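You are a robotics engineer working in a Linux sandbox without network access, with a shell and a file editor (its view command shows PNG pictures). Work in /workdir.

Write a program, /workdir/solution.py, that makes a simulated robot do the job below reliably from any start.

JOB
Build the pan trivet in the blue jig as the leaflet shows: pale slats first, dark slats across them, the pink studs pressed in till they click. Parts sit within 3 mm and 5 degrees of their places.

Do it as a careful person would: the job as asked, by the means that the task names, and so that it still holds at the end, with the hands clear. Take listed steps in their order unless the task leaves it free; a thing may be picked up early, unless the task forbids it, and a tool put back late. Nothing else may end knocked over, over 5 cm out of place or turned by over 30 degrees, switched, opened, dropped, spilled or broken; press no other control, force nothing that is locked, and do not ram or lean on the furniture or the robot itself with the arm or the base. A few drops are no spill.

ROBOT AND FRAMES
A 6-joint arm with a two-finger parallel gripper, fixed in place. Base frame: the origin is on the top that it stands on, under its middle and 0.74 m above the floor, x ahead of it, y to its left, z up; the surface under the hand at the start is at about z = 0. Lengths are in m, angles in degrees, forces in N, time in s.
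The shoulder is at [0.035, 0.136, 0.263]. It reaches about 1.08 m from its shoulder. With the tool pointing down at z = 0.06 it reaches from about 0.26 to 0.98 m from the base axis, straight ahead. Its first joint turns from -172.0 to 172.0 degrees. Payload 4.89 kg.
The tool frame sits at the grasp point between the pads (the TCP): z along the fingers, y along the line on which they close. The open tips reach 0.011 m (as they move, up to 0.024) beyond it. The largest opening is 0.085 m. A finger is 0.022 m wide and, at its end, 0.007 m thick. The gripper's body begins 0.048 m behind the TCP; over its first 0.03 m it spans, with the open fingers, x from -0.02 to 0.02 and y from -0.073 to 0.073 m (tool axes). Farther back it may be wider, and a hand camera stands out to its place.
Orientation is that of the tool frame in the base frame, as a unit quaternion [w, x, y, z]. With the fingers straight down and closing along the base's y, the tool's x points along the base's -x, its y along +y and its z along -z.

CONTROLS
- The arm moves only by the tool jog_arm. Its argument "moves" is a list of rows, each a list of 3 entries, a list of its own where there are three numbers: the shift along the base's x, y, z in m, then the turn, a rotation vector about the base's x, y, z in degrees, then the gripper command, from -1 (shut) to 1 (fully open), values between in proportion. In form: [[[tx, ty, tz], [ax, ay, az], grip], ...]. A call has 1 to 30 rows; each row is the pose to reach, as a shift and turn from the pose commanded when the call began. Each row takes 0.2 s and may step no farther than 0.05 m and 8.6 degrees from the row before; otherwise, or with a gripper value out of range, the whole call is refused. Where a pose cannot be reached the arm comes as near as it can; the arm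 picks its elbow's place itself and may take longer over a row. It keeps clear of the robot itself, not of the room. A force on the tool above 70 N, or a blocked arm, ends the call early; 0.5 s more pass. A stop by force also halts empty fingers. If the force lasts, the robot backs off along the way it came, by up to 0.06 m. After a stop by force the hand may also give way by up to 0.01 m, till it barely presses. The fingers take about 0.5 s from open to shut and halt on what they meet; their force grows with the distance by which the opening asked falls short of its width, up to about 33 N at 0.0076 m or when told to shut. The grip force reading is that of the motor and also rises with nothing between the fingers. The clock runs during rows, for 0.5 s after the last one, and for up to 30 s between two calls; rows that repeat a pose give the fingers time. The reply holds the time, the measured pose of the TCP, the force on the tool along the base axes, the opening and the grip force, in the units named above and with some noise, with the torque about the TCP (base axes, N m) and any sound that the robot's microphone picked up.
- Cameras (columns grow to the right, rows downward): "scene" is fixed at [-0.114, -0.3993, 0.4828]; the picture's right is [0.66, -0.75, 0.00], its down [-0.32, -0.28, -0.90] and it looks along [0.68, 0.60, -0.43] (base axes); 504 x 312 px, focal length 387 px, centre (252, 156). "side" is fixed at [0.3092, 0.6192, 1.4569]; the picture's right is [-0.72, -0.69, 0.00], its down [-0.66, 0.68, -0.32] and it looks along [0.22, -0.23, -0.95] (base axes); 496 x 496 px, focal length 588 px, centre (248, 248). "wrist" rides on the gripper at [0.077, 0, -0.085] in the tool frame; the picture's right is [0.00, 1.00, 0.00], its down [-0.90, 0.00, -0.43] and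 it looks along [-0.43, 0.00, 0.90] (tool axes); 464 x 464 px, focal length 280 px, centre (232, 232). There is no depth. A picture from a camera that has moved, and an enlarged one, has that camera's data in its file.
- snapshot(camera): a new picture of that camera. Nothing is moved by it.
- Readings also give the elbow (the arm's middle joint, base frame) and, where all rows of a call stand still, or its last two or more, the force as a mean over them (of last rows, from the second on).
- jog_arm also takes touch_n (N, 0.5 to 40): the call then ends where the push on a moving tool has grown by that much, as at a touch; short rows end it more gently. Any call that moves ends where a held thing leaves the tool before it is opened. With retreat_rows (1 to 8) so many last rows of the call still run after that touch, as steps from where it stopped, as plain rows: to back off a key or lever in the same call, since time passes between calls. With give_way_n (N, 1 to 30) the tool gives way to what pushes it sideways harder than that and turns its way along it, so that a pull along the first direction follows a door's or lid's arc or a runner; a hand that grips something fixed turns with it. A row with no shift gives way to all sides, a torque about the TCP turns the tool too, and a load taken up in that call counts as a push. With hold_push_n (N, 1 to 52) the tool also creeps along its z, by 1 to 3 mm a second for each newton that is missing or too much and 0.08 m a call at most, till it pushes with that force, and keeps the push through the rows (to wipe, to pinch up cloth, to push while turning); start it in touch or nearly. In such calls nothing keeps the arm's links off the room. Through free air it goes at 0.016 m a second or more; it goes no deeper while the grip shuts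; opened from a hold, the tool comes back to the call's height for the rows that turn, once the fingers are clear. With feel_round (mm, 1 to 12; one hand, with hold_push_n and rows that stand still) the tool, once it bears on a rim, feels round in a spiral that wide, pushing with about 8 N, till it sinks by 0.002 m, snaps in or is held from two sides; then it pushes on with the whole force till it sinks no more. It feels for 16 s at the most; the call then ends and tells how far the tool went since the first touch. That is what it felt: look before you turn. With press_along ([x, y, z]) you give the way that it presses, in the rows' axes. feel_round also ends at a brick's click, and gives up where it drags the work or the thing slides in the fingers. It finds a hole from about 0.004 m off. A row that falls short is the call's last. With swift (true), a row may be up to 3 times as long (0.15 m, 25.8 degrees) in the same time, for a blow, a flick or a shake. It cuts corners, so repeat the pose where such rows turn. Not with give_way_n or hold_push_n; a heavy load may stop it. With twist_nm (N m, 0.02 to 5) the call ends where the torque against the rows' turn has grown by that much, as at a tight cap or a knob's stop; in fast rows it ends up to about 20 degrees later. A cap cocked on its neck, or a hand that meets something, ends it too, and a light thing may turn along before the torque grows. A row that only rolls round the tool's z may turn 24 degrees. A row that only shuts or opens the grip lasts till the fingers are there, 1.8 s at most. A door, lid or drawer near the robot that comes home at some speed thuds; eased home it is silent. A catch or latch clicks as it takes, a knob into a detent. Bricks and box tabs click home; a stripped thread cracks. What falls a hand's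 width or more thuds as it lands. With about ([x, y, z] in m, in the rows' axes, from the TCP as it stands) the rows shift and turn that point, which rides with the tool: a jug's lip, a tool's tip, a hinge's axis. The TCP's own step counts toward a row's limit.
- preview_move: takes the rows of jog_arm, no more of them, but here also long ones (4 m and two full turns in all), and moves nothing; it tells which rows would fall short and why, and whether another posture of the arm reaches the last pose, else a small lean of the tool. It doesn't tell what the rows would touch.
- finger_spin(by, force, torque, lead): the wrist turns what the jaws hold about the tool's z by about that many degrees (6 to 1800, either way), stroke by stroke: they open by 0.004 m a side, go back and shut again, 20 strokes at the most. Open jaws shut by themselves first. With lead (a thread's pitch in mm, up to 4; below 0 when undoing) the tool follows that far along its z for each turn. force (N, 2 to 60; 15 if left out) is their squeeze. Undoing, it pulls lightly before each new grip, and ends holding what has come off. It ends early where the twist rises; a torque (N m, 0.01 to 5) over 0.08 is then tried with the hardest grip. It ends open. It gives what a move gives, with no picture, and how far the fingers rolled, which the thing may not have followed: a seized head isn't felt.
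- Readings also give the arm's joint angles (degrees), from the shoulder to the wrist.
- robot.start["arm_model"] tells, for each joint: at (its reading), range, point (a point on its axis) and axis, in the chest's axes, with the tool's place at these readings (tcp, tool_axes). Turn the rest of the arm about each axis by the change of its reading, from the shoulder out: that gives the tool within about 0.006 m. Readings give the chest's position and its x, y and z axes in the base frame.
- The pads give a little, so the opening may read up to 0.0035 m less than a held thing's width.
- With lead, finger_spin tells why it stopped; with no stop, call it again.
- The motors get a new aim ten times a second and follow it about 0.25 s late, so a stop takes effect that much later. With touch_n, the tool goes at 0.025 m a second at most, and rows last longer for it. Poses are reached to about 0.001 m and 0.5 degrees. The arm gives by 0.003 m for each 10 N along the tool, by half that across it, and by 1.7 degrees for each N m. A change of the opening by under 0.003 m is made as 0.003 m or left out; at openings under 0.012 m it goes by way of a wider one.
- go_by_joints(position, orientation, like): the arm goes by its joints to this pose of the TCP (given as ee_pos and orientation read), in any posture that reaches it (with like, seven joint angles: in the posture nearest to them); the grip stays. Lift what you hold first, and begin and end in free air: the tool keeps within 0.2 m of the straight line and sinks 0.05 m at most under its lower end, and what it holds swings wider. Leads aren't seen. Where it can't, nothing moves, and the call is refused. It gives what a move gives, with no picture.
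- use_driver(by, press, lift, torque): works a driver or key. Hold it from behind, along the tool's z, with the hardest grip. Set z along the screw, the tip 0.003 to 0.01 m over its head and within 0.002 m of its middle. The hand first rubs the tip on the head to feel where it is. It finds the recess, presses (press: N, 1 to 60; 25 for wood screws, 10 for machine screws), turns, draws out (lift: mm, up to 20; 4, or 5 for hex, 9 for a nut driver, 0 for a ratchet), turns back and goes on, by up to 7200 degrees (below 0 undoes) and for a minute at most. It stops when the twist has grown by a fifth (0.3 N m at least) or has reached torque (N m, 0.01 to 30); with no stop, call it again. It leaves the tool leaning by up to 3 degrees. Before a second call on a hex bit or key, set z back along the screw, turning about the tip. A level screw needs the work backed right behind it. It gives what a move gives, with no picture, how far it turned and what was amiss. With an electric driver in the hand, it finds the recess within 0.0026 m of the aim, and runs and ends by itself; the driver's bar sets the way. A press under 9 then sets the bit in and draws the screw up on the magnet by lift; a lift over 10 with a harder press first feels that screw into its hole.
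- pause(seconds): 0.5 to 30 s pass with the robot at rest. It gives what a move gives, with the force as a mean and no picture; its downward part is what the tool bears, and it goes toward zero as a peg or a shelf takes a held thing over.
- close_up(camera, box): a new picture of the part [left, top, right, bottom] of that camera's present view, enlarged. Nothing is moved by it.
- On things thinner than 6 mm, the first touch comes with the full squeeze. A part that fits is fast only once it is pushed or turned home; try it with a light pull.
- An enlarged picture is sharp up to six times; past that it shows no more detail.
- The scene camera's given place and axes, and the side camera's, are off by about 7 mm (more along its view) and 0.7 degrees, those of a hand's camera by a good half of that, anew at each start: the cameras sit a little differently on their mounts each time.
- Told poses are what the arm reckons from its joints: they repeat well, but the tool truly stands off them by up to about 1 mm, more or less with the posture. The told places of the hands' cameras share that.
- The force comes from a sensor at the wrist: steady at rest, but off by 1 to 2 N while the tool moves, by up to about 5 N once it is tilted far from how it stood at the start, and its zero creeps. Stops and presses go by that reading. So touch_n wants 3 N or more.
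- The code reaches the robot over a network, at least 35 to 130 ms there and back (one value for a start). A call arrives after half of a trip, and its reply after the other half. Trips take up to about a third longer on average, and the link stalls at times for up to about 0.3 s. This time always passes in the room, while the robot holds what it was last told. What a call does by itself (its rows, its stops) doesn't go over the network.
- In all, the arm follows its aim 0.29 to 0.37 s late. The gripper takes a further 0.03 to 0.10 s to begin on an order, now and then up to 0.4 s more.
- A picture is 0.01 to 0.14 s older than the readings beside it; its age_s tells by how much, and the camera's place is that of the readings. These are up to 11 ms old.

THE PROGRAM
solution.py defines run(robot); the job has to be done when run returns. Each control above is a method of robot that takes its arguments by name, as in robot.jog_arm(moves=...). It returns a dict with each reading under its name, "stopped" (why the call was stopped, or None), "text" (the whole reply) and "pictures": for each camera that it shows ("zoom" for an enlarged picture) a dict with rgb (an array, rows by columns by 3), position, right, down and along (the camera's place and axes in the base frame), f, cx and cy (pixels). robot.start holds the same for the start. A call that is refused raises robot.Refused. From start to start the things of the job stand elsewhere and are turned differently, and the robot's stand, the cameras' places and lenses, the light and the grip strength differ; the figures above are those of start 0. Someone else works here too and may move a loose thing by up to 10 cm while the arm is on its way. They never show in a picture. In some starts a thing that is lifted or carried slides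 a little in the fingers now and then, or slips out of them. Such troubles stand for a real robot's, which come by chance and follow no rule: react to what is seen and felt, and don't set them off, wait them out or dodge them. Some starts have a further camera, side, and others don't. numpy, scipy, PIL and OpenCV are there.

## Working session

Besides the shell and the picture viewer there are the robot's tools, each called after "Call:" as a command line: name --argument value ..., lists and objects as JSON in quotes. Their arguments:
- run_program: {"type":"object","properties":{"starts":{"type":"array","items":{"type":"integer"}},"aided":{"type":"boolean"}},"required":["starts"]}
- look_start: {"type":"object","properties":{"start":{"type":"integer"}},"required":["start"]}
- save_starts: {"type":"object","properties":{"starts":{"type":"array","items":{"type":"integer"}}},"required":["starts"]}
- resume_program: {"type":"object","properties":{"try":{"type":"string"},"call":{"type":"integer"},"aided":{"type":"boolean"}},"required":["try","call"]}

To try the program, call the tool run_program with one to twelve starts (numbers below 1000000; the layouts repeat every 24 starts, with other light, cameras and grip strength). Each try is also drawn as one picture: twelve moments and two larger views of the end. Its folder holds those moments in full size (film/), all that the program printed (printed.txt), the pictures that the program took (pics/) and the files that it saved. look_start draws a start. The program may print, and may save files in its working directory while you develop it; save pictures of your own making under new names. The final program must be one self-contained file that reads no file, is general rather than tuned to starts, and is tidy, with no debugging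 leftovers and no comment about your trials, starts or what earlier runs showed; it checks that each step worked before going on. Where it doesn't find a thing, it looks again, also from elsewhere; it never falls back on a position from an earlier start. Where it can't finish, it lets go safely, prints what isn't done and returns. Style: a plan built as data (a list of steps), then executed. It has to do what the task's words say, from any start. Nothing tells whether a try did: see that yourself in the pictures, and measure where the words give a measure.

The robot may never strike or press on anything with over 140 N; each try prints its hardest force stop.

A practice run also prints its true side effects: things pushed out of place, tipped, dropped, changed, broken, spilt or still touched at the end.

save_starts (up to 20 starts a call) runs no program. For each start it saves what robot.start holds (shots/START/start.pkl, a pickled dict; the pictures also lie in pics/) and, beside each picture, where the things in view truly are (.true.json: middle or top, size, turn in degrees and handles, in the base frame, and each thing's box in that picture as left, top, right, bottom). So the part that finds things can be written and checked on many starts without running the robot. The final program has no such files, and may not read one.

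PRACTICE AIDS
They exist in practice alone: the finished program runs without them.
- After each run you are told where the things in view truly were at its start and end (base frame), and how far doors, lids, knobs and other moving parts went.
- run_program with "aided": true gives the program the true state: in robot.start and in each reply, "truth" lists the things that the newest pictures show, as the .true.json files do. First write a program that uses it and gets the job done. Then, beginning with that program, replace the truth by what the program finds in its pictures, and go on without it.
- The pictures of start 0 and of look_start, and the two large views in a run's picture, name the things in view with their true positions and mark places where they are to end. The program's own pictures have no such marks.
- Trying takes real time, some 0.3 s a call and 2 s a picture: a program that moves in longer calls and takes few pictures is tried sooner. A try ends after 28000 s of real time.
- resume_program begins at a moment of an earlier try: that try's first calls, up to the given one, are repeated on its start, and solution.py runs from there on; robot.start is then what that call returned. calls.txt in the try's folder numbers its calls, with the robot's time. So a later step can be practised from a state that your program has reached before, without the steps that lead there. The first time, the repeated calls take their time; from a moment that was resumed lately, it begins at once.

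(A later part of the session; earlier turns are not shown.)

```bash
cd /workdir && cat dev/build.sh && cat solution.py && cat dev/hooks.py && cat dev/sum.sh && wc dev/src/*.py
```

```text
#!/bin/bash
cd /workdir/dev; cat src/[a-z]_*.py > main.py
import sys; sys.path.insert(0,'/workdir/dev')
from hooks import run
# development hooks: logs pictures, fits and calls
import pickle,time,sys,traceback
import main as M
from main import *
np.set_printoptions(precision=1,suppress=True,linewidth=200)
LOG=[]; OUT=None; T0=time.time()
def say(*a): print(*a,file=OUT,flush=True)
def six(T): return np.r_[T[:3,3]*1000,np.degrees(rotation_vector(T[:3,:3]))]
def who(n=2): 
    f=sys._getframe(n); o=[]
    while f and len(o)<3:
        if f.f_code.co_filename.endswith('main.py') and f.f_code.co_name not in('follow','straight','<lambda>'): o.append(f.f_code.co_name)
        f=f.f_back
    return '<'.join(o)
JOB=[None]
RESUME=None
def install():
    global OUT; OUT=open('trace.txt','w')
    J=M.Job; init=J.__init__
    def i2(s,*a):
        JOB[0]=s
        if not RESUME: return init(s,*a)
        run,call=RESUME; d=pickle.loads(pickle.load(open(f'/workdir/runs/{run}/states.pkl','rb'))[call]); CALLS[0]=call
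        arm=M.Arm.__new__(M.Arm); arm.__dict__.update(d['arm'],robot=a[0]); s.__dict__.update(d,robot=a[0],arm=arm)
    J.__init__=i2
    vi=M.View.__init__
    def v2(s,eye,pic,p,w):
        vi(s,eye,pic,p,w); s.idx=len(LOG); LOG.append(dict(tag=who(),pic=pic,p=np.array(p),w=w,fits=[],truth=TRUTH[0]))
    M.View.__init__=v2
    tr=M.track
    def t2(views,part,*a,**k):
        P,q=tr(views,part,*a,**k); w=who()
        for v in views: LOG[v.idx]['fits'].append((part.colour,part.size,part.pose.copy(),P,q,w))
        if 'list_parts' not in w and not w.startswith(('locate_','inspect')): say('    track',views[0].idx,w,part.colour,part.size,'d',six(inv(part.pose)@P),'q%.2f'%q,'at',(inv(JOB[0].jig)@P)[:3,3]*1000)
        return P,q
    M.track=t2
    lh=J.look_in_hand
    def lh2(s):
        lh(s)
        if TRUTH[0] and s.held.is_stud:
            P=s.arm.pose@inv(s.grasp); mid=place(P,np.array([0,0,.001])); T=[t for t in TRUTH[0] if 'stud' in t['name']]
            if T:
                t=min(T,key=lambda t:length(np.array(t['centre'])-mid)); R=s.jig[:3,:3]
                o='      TRUE-est stud (jig axes) %s tilt %s toolx %s'%((np.array(t['centre'])-mid)@R*1000,t.get('tilt'),s.arm.pose[:3,2]@R)
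                D=[t for t in TRUTH[0] if 'long dark' in t['name']]
                for seat,p in s.built.items():
                    if seat.kind==('dark',210) and abs(place(inv(s.jig),mid)[0]*1000-seat.x)<10 and D:
                        t=min(D,key=lambda t:length(np.array(t['centre'])-p.pose[:3,3])); o+=' slat %s'%((np.array(t['centre'])-p.pose[:3,3])@R*1000)
                say(o)
    J.look_in_hand=lh2
    fo=M.Arm.follow
    def f2(s,poses,**kw):
        r=fo(s,poses,**kw); w=who()
        if r or kw or w.startswith('grip') or 'heard' in s.reply['text'] or w.startswith('rise<fit_stud'):
            say('    t%.0f'%s.reply['time_s'],w,'err',(s.pose-poses[-1])[:3,3]*1000,'F',np.array(s.reply['force']),'w%.1f'%s.width,(r or '')[:70],s.reply['text'].partition('heard:')[2].partition('\n')[0])
        return r
    M.Arm.follow=f2
    ch=J.choose
    def c2(s,part,*a,**k):
        t=time.time(); p=ch(s,part,*a,**k)
        if p is None: say('    choose None',part.colour,(inv(s.jig)@part.pose)[:3,3]*1000)
        else: say('    choose',part.colour,'open',p.opening,'lean %.0f/%.0f'%(np.degrees(np.arccos(np.clip(-p.tool[2,2],-1,1))),np.degrees(np.arccos(np.clip(-(p.goal@p.grasp)[2,2],-1,1)))),'camup %.1f'%p.tool[2,0],'tip',place(p.grasp,np.array([0,0,.0237]))*1000,'t%.1f'%(time.time()-t))
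        return p
    J.choose=c2
    lp=J.list_parts
    def l2(s,views):
        lp(s,views); say('    parts',[v.idx for v in views],' '.join('%s%d(%.0f,%.0f,%.0f)%d'%(p.colour[:2],p.size,*((inv(s.jig)@p.pose)[:3,3]*1000),p.sure) for p in s.loose))
    J.list_parts=l2
    tv=J.travel
    def tv2(s,goal):
        try: tv(s,goal)
        except M.Trouble as e:
            say('    TRAVEL',e,'goal',six(goal),'is',six(s.arm.pose),'ang %.1f'%angle(goal,s.arm.pose),'q',solve_arm(goal[None])[0][0],s.arm.reply['text'][:900].replace('\n',' | ')); raise
    J.travel=tv2
    def wrapex(ex):
        def ex2(s,p):
            r=ex(s,p); say('    examined',len(LOG)-1,p.kind,six(inv(s.jig)@p.pose),'z',p.pose[2,:3],p.sure,r); return r
        return ex2
    J.examine_stud=wrapex(J.examine_stud); J.examine_slat=wrapex(J.examine_slat)
    ins=J.inspect
    def in2(s):
        try: ins(s)
        finally: say('    inspect',len(LOG)-1,' '.join('%s(%.1f,%.1f)%.2f'%(c[:2],*(inv(P0)@P)[:2,3]*1000,q) for c,_,P0,P,q,w in LOG[-1]['fits']))
    J.inspect=in2
    co=M.Step.carry_out
    def co2(st,job):
        say('STEP',st.name,'t%.0f real%.0f'%(job.arm.reply['time_s'],time.time()-T0),'call',CALLS[0])
        d=dict(job.__dict__); d.pop('robot'); d['views']=[]; d['arm']={k:v for k,v in job.arm.__dict__.items() if k!='robot'}; d['lens']={k:(v if k!='rgb' else v*0) for k,v in d['lens'].items()}
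        STATES[CALLS[0]]=pickle.dumps(d)
        try: co(st,job)
        except Exception as e: say('TROUBLE',e,'call',CALLS[0]); raise
    M.Step.carry_out=co2
CALLS=[0]; TRUTH=[None]; STATES={}
class Count:
    def __init__(s,r): s.r=r
    def __getattr__(s,n):
        a=getattr(s.r,n)
        if n in('jog_arm','snapshot','close_up','pause','preview_move'):
            def f(**k):
                CALLS[0]+=1; r=a(**k); TRUTH[0]=r.get('truth'); return r
            return f
        return a
def run(robot):
    install()
    try: M.run(Count(robot))
    finally:
        j=JOB[0]; say('END t%.0f real%.0f'%(j.arm.reply['time_s'],time.time()-T0),'mount',six(inv(CAMERA)@j.eye.mount))
        pickle.dump(STATES,open('states.pkl','wb')); pickle.dump(LOG,open('log.pkl','wb')); pickle.dump(dict(jig=j.jig,mount=j.eye.mount,tint=j.eye.tint,room=(j.room.frames,j.room.halves),tall=(j.tall.frames,j.tall.halves)),open('state.pkl','wb'))
#!/bin/bash
# short summary of runs: dev/sum.sh 019
for d in /workdir/runs/$1_*; do echo "== $(basename $d) $(grep -a '^END' $d/trace.txt) feel=$(grep -ac 'sank\|feel' $d/trace.txt)"; cut -c1-170 $d/printed.txt | uniq -c; done
  148   641  5110 dev/src/a_geom.py
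  182  1168  9083 dev/src/b_arm.py
  111   663  4560 dev/src/c_parts.py
  441  3196 24098 dev/src/d_vision.py
  101   679  4521 dev/src/e_grasp.py
  569  3567 29582 dev/src/f_job.py
   62   283  2323 dev/src/g_plan.py
 1614 10197 79277 total
```

```bash
cd /workdir && cat dev/src/a_geom.py dev/src/b_arm.py dev/src/c_parts.py
```

```text
"""Builds the pan trivet in its jig: pale slats, dark slats across them, then the studs.

The job is a list of steps (PLAN). Everything is found with the wrist camera, whose mounting
error is first measured on the jig. Poses are 4 x 4 matrices in the base frame, in metres;
the sizes of the parts and of the hand are written in millimetres.
"""
import itertools
from collections import Counter
from dataclasses import dataclass, field, replace
from typing import Callable

import cv2
import numpy as np
from scipy.optimize import least_squares
from scipy.sparse.csgraph import dijkstra
from scipy.spatial.transform import Rotation

MM = 0.001
UP = np.array([0.0, 0.0, 1.0])
DOWN = np.diag([-1.0, 1.0, -1.0, 1.0])


class Trouble(Exception):
    """A step did not work; the message says what was seen or felt."""


# ---------------------------------------------------------------- geometry

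def shift(x=0.0, y=0.0, z=0.0):
    """Translation(s) by so many millimetres."""
    offset = np.stack(np.broadcast_arrays(x, y, z), -1) * MM
    return frame(np.eye(3), offset)


def turn(axis, degrees):
    """Rotation(s) about the axis 'x', 'y' or 'z'."""
    return frame(rotation(np.radians(degrees)[..., None] * np.eye(3)["xyz".index(axis)]), np.zeros(3))


def rotation(vector):
    vector = np.asarray(vector, float)
    return Rotation.from_rotvec(vector.reshape(-1, 3)).as_matrix().reshape(vector.shape + (3,))


def rotation_vector(matrix):
    return Rotation.from_matrix(matrix.reshape(-1, 3, 3)).as_rotvec().reshape(matrix.shape[:-1])


def frame(axes, origin):
    pose = np.zeros(np.broadcast_shapes(np.shape(axes)[:-2], np.shape(origin)[:-1]) + (4, 4))
    pose[..., :3, :3], pose[..., :3, 3], pose[..., 3, 3] = axes, origin, 1.0
    return pose


def nudge(six):
    """A small motion given as three shifts (mm) and a rotation vector (degrees)."""
    return frame(rotation(np.radians(six[3:])), np.asarray(six[:3]) * MM)


def moved(pose, offset):
    return frame(pose[..., :3, :3], pose[..., :3, 3] + offset)


def place(pose, points):
    return points @ pose[:3, :3].T + pose[:3, 3]


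def heading(pose):
    return np.degrees(np.arctan2(pose[..., 1, 0], pose[..., 0, 0]))


def length(vector):
    return np.linalg.norm(vector, axis=-1)


def unit(vector):
    return vector / (length(vector)[..., None] + 1e-12)


def dot(a, b):
    return (a * b).sum(-1)


def wrap(degrees):
    return (degrees + 180.0) % 360.0 - 180.0


def distance(a, b):
    return length(a[..., :3, 3] - b[..., :3, 3])


def angle(a, b):
    return np.degrees(np.arccos(np.clip(((a[..., :3, :3] * b[..., :3, :3]).sum((-1, -2)) - 1) / 2, -1, 1)))


def grid(*axes):
    """Every combination of the values, as one flat array for each argument."""
    return [a.ravel().astype(float) for a in np.meshgrid(*axes, indexing="ij")]


inv = np.linalg.inv


@dataclass
class Boxes:
    """Oriented boxes: frames (..., n, 4, 4) at their middles and half sizes (n, 3)."""
    frames: np.ndarray
    halves: np.ndarray

    @staticmethod
    def of(*spans):
        """From rows of (x0, x1, y0, y1, z0, z1) in millimetres."""
        spans = np.array(spans, float).reshape(-1, 3, 2)
        return Boxes(shift(*spans.mean(2).T), np.abs(spans[..., 1] - spans[..., 0]) * MM / 2)

    def at(self, pose):
        return Boxes(pose[..., None, :, :] @ self.frames, self.halves)

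    def grown(self, millimetres):
        return Boxes(self.frames, self.halves + millimetres * MM)

    def __add__(self, other):
        return Boxes(np.concatenate([self.frames, other.frames], -3), np.concatenate([self.halves, other.halves]))

    def corners(self):
        signs = np.array(list(itertools.product((-1, 1), repeat=3)))
        return np.array([place(f, signs * h) for f, h in zip(self.frames, self.halves)])

    def extents(self):
        return (np.abs(self.frames[..., :3, :3]) @ self.halves[..., None])[..., 0]

    def gap(self, fixed, cap=0.03):
        """For each of the m placings (m, n, 4, 4): the least gap to the fixed boxes, at most cap."""
        apart = np.abs(self.frames[:, :, None, :3, 3] - fixed.frames[:, :3, 3])
        m, i, j = np.nonzero((apart - self.extents()[:, :, None] - fixed.extents()).max(-1) < cap)
        one, two, a, b = self.frames[m, i], fixed.frames[j], self.halves[i], fixed.halves[j]
        r = one[:, :3, :3].swapaxes(1, 2) @ two[:, :3, :3]
        t = np.einsum("nji,nj->ni", one[:, :3, :3], two[:, :3, 3] - one[:, :3, 3])
        q, u, v = np.abs(r), [1, 2, 0], [2, 0, 1]
        own = np.abs(t) - a - np.einsum("nij,nj->ni", q, b)
        other = np.abs(np.einsum("ni,nij->nj", t, r)) - b - np.einsum("ni,nij->nj", a, q)
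        crossed = (np.abs(t[:, v, None] * r[:, u] - t[:, u, None] * r[:, v])
                   - a[:, u, None] * q[:, v] - a[:, v, None] * q[:, u]
                   - b[:, None, u] * q[:, :, v] - b[:, None, v] * q[:, :, u])
        crossed = np.where(q < 0.999, crossed / np.sqrt(np.maximum(1 - r * r, 1e-6)), -1.0)
        gaps = np.full(len(self.frames), cap)
        np.minimum.at(gaps, m, np.hstack([own, other, crossed.reshape(-1, 9)]).max(1))
        return gaps


# ---------------------------------------------------------------- the arm

SHOULDER = np.array([0.06, 0.0, 0.263])
UPPER_ARM, FOREARM, SIDE_STEP, WRIST_STEP, TOOL_LENGTH = 0.425, 0.392, 0.134, 0.1, 0.2421
JOINT_LIMITS = np.array([[-104, 160], [-25, 105], [12, 157], [-58, 265], [22, 158], [-171, 171]])
POLE = Boxes.of((-120, -62, -203, -145, 60, 1000))
STAND = Boxes.of((-120, 155, -210, 140, 60, 100), (-20, 140, -50, 50, 0, 340), (10, 110, -80, 80, 0, 340)) + POLE
FULL_OPENING = 85.0


def fingertip(opening):
    """How far the fingers reach beyond the TCP at this opening (mm)."""
    return np.interp(opening, [0, 20, 40, 60, 85], [23.7, 23.7, 22.5, 19.5, 11.0])


def hand_boxes(opening):
    """The hand in the tool frame, the two pads first; the parts far from the fingertips are padded."""
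    half, tip, wide = opening / 2, fingertip(opening), 62 + opening / 7
    finger = ((11, half, half + 7, -14, tip), (8, half, half + 14, -14, tip - 7),
              (20, min(half, 15), half + 14, -50, -15), (14, half, half + 32, -45, -16))
    return Boxes.of(*[(-x, x, s * y0, s * y1, z0, z1) for x, y0, y1, z0, z1 in finger for s in (-1, 1)],
                    (-20, 20, -half - 14, half + 14, -95, -46), (-15, 15, -wide, wide, -105, -42),
                    (-41, 41, -41, 41, -150, -80), (-57, -32, -19, 19, -125, -77), (32, 102, -18, 18, -120, -77))


def solve_arm(poses):
    """Joint angles (n, 6), whether each pose is in reach, and boxes round the arm's links."""
    tool = poses[:, :3, 2]
    wrist = poses[:, :3, 3] - TOOL_LENGTH * tool - SHOULDER
    radius = length(wrist[:, :2])
    q1 = np.arctan2(wrist[:, 1], wrist[:, 0]) - np.arcsin(np.minimum(SIDE_STEP / radius, 1))
    out = np.stack([np.cos(q1), np.sin(q1), 0 * q1], 1)
    side = np.cross(UP, out)
    q5 = np.arccos(np.clip(dot(tool, side), -1, 1))
    step = unit(np.cross(tool, side))
    a, b = dot(wrist - WRIST_STEP * step, out), (wrist - WRIST_STEP * step)[:, 2]
    bend = (a * a + b * b - UPPER_ARM ** 2 - FOREARM ** 2) / (2 * UPPER_ARM * FOREARM)
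    q3 = np.arccos(np.clip(bend, -1, 1))
    q2 = np.arctan2(a, b) - np.arctan2(FOREARM * np.sin(q3), UPPER_ARM + FOREARM * np.cos(q3))
    q4 = q2 + q3 + np.pi / 2 - np.arctan2(dot(step, out), step[:, 2])
    q6 = np.arctan2(-dot(poses[:, :3, 0], np.cross(tool, step)), -dot(poses[:, :3, 0], step))
    joints = np.degrees(np.stack([q1, q2, q3, q4, q5, q6], 1))
    in_reach = ((joints > JOINT_LIMITS[:, 0]) & (joints < JOINT_LIMITS[:, 1])).all(1) & (radius > SIDE_STEP + 0.03)
    upper = np.sin(q2)[:, None] * out + np.cos(q2)[:, None] * UP
    elbow = SHOULDER + UPPER_ARM * upper
    end = SHOULDER + a[:, None] * out + b[:, None] * UP
    links = [(elbow - 0.2 * upper + SIDE_STEP * side, upper, side, (0.29, 0.08, 0.075)),
             ((elbow + end) / 2, unit(end - elbow), side, (0.25, 0.06, 0.06)),
             (end + 0.06 * side, side, step, (0.125, 0.065, 0.055)),
             (SHOULDER + wrist + 0.025 * tool, tool, step, (0.09, 0.06, 0.05))]
    frames = [frame(np.stack([x, y, np.cross(x, y)], -1), middle) for middle, x, y, _ in links]
    return joints, in_reach, Boxes(np.stack(frames, 1), np.array([link[3] for link in links]))


def clearance(poses, tool, obstacles):
    """The least gap of the tool's boxes and the arm's links at each pose; -1 where out of reach."""
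    _, in_reach, links = solve_arm(poses)
    gaps = np.full(len(poses), -1.0)
    if in_reach.any():
        hand = tool.at(poses[in_reach])
        links = Boxes(links.frames[in_reach], links.halves)
        wrist = Boxes(links.frames[:, 2:], links.halves[2:])
        gaps[in_reach] = np.minimum((hand + links).gap(obstacles + POLE), (hand + wrist).gap(STAND.grown(8)))
    return gaps


def lean_and_spin(pose):
    """Splits an orientation into a lean away from straight down and a spin about the vertical."""
    axis = np.cross(-UP, pose[:3, 2])
    lean = unit(axis) * np.arctan2(length(axis), -pose[2, 2])
    return lean, heading(rotation(-lean) @ pose[:3, :3] @ DOWN[:3, :3])


def line(start, goal, step=0.04, swing=7.5):
    """Poses along the straight way to the goal, spinning the way that the last joint allows."""
    (lean0, spin0), (lean1, spin1) = lean_and_spin(start), lean_and_spin(goal)
    change = np.diff(solve_arm(np.array([start, goal]))[0], axis=0)[0]
    spin = change[0] - change[5] + wrap(spin1 - spin0 - change[0] + change[5])
    turning = abs(spin) + np.degrees(length(lean1 - lean0))
    count = int(np.ceil(max(distance(start, goal) / step, turning / swing, 1)))
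    t = np.arange(1, count + 1)[:, None] / count
    axes = rotation(lean0 + t * (lean1 - lean0)) @ (turn("z", spin0 + t[:, 0] * spin) @ DOWN)[:, :3, :3]
    return frame(axes, start[:3, 3] + t * (goal[:3, 3] - start[:3, 3]))


def route(start, goal, tool, obstacles, seed=0):
    """Waypoints of a short free way between two poses, or None."""
    ends = np.array([start, goal])
    room = clearance(ends, tool, obstacles)
    random = np.random.default_rng(seed)
    count = 150
    between = start[:3, 3] + random.uniform(0, 1, (count, 1)) * (goal[:3, 3] - start[:3, 3])
    between += random.uniform([-0.2, -0.2, 0.0], [0.2, 0.2, 0.25], (count, 3)) * random.uniform(0.2, 1, (count, 1))
    halfway = line(start, goal, swing=3)
    upright = turn("z", np.array([lean_and_spin(p)[1] for p in halfway])) @ DOWN
    turned = np.concatenate([halfway, upright])
    vias = np.concatenate([moved(ends, h * UP) for h in (0.03, 0.07, 0.14, 0.25)]
                          + [frame(turned[random.integers(len(turned), size=count), :3, :3], between)])
    nodes = np.concatenate([ends, vias[clearance(vias, tool, obstacles) > 0.02][:45]])
    joints = solve_arm(nodes)[0]
    cost = distance(nodes[:, None], nodes) + 0.001 * np.abs(joints[:, None] - joints).max(-1) + 0.02

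    def is_free(i, j):
        poses = line(nodes[i], nodes[j], 0.012, 4)
        needed = np.full(len(poses), 0.015)
        for end, gap in zip(ends, room):
            needed = np.minimum(needed, min(gap - MM, 0.008) + 0.1 * distance(poses, end) if gap > -1 else
                                np.where(distance(poses, end) < 0.03, -2, 1))
        steps = np.diff(solve_arm(np.concatenate([nodes[[i]], poses]))[0], axis=0)
        return np.abs(steps).max() < 14 and (clearance(poses, tool, obstacles) > needed).all()

    free = set()
    for _ in range(250):
        total, before = dijkstra(cost, indices=0, return_predecessors=True)
        if not np.isfinite(total[1]):
            break
        way = [1]
        while way[0] != 0:
            way.insert(0, before[way[0]])
        for leg in zip(way, way[1:]):
            if leg not in free and not is_free(*leg):
                cost[leg] = np.inf
                break
            free.add(leg)
        else:
            return nodes[way[1:]]
    return None


class Arm:
    """Moves the robot and keeps its latest readings."""

    def __init__(self, robot):
        self.robot = robot
        self.opening = FULL_OPENING
        self.clicks = 0
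        self.note(robot.start)
        self.aim = self.pose[:3, :3]

    def note(self, reply):
        self.reply = reply
        w, x, y, z = reply["orientation"]
        self.pose = frame(Rotation.from_quat([x, y, z, w]).as_matrix(), np.array(reply["ee_pos"]))
        self.width = reply["gripper_width"] / MM
        heard = reply["text"].partition("heard:")[2].partition("\n")[0]
        self.clicks += "snap" in heard or "click" in heard

    def rows(self, poses):
        """The rows for these poses. The arm aims on a millimetre grid, so it shifts by whole ones."""
        shifts = np.round(poses[:, :3, 3] - self.pose[:3, 3], 3)
        turns = np.degrees(rotation_vector(poses[:, :3, :3] @ self.aim.T))
        grip = float(np.clip(2 * self.opening / FULL_OPENING - 1, -1, 1))
        return [[s.tolist(), t.tolist(), grip] for s, t in zip(shifts, turns)]

    def follow(self, poses, **options):
        """Runs through the poses; returns why the arm stopped early, or None."""
        swept = np.cumsum(angle(np.concatenate([self.pose[None], poses[:-1]]), poses))
        count = min(29, np.searchsorted(swept, 170))
        rows = self.rows(poses[:count])
        self.note(self.robot.jog_arm(moves=rows + rows[-1:], **options))
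        self.aim = poses[len(rows) - 1, :3, :3]
        if angle(self.aim, self.pose) > 0.8 or "now the measured one" in self.reply["text"]:
            self.aim = self.pose[:3, :3]
        if self.reply["stopped"] or count >= len(poses):
            return self.reply["stopped"]
        return self.follow(poses[count:], **options)

    def straight(self, goal, step=0.04, **options):
        return self.follow(line(self.aimed(), goal, step), **options)

    def aimed(self):
        """The tool's pose with the orientation that it was last told."""
        return frame(self.aim, self.pose[:3, 3])

    def grip(self, opening):
        self.opening = opening
        self.follow(self.aimed()[None])

    def rise(self, millimetres, step=0.02):
        return self.straight(moved(self.aimed(), millimetres * MM * UP), step)


# ---------------------------------------------------------------- the parts (millimetres)

PLATE, RACK = (240, 210, 12), (148, 25, 12)
PLATE_ROUNDING, LUG_TOP, RACK_HOLES = 1.75, 18, (-50, 0, 50)
LONG, SHORT, SLAT_WIDTH, SLAT_HEIGHT = 210, 130, 16, 22
PITCH, NOTCH = 40, 16.5
TRIVET_TOP = PLATE[2] + SLAT_HEIGHT
SLAT_LEVELS = (11, 22, 33, 44)
HEAD_RADIUS, HEAD_HEIGHT, PIN_RADIUS, PIN_LENGTH = 7.5, 10, 3.5, 8
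SHEET_WIDTH, SHEET_HEIGHT, SHEET_LEAN = 420, 297, 27


@dataclass(eq=False)
class Part:
    """A slat's frame is at its middle, x along it, z up as it lies in the trivet. A stud's is under
    the middle of its head, z from the pin to the head. `sure` tells that it is known how the part lies."""
    colour: str
    size: int
    pose: np.ndarray
    sure: bool = False

    @property
    def is_stud(self):
        return self.colour == "pink"

    @property
    def kind(self):
        return self.colour, self.size

    def at(self, pose):
        return replace(self, pose=pose)

    def body(self):
        if self.is_stud:
            r, p = HEAD_RADIUS, PIN_RADIUS
            return Boxes.of((-r, r, -r, r, 0, HEAD_HEIGHT), (-p, p, -p, p, -PIN_LENGTH, 0))
        return block((self.size, SLAT_WIDTH, SLAT_HEIGHT), -SLAT_HEIGHT / 2)

    def boxes(self):
        return self.body().at(self.pose)

    def rests(self):
        """The poses in which it can be left on a table, the usual one first."""
        if self.is_stud:
            return [shift(z=HEAD_RADIUS) @ turn("y", -90.0), shift(z=PIN_LENGTH), shift(z=HEAD_HEIGHT) @ turn("x", 180.0)]
        return [shift(z=(SLAT_WIDTH if roll % 180 else SLAT_HEIGHT) / 2) @ turn("x", roll) for roll in (0, 90, 180, 270)]


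def boxes_of(parts):
    return sum((part.boxes() for part in parts), Boxes.of())


def block(size, bottom=0):
    x, y, z = size
    return Boxes.of((-x / 2, x / 2, -y / 2, y / 2, bottom, bottom + z))


def jig_boxes():
    """The plate, and over it the room that its lugs take."""
    return block(PLATE) + Boxes.of((-116, 116, -98, 98, 0, LUG_TOP))


def notches(size):
    count = (size - SLAT_WIDTH) // 2 // PITCH
    return PITCH * np.arange(-count, count + 1)


def slat_solid(part):
    """A slat as its unbroken half and its teeth."""
    x, y, z = part.size / 2, SLAT_WIDTH / 2, SLAT_HEIGHT / 2 * (1 if part.colour == "pale" else -1)
    cuts = np.r_[-x, (notches(part.size)[:, None] + np.array([-1, 1]) * (NOTCH / 2 + 0.7)).ravel(), x]
    return Boxes.of((-x, x, -y, y, -z, 0), *[(a, b, -y, y, 0, z) for a, b in cuts.reshape(-1, 2)])


def slat_edges(part):
    """Points on a slat's edges: (points, the edges' directions, the normals of the two faces)."""
    x, y, z = part.size / 2, SLAT_WIDTH / 2, SLAT_HEIGHT / 2
    teeth = [(n + dx * (NOTCH / 2 + bevel), height) for n in notches(part.size)
             for dx, bevel, height in ((-1, 0.7, z), (-1, 0, 0), (1, 0, 0), (1, 0.7, z))]
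    outline = np.array([(x, -z), (-x, -z), (-x, z), *teeth, (x, z)])
    if part.colour == "dark":
        outline = -outline
    corners = np.insert(outline, 1, 0, axis=1)
    runs = np.roll(corners, -1, 0) - corners
    across = np.array([0.0, 1.0, 0.0])
    normals = unit(np.cross(runs, across))
    rows = []
    for corner, run, normal, before in zip(corners, runs, normals, np.roll(normals, 1, 0)):
        rows += [(corner + across * t, across, normal, before) for t in np.linspace(2 - y, y - 2, 7)]
        for t, side in itertools.product(np.arange(2, length(run) - 1.5, 3), (-1, 1)):
            rows.append((corner + unit(run) * t + side * y * across, unit(run), normal, side * across))
    points, directions, one, other = np.array(rows).swapaxes(0, 1)
    return points * MM, directions, one, other


def stud_outlines():
    """Points on the rims of the stud's head and of its pin; each of the two is convex."""
    a = np.linspace(0, 2 * np.pi, 48, endpoint=False)
    rims = (((HEAD_RADIUS, 0), (HEAD_RADIUS, HEAD_HEIGHT - 1.2), (HEAD_RADIUS - 1.2, HEAD_HEIGHT)),
            ((PIN_RADIUS, 0), (PIN_RADIUS, 1 - PIN_LENGTH), (PIN_RADIUS - 1, -PIN_LENGTH)))
    return np.array([np.concatenate([np.c_[r * np.cos(a), r * np.sin(a), 0 * a + z] for r, z in body])
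                     for body in rims]) * MM


def leaflet_boxes(foot):
    """The leaning sheet and the stand behind it, from the frame at the middle of its lower edge."""
    half = SHEET_WIDTH / 2
    sheet = Boxes.of((-half, half, 0, 70, 0, SHEET_HEIGHT)).at(turn("x", -SHEET_LEAN))
    return (sheet + Boxes.of((-half, half, 70, 135, 0, 135), (-half, half, 135, 200, 0, 265))).at(foot)
```

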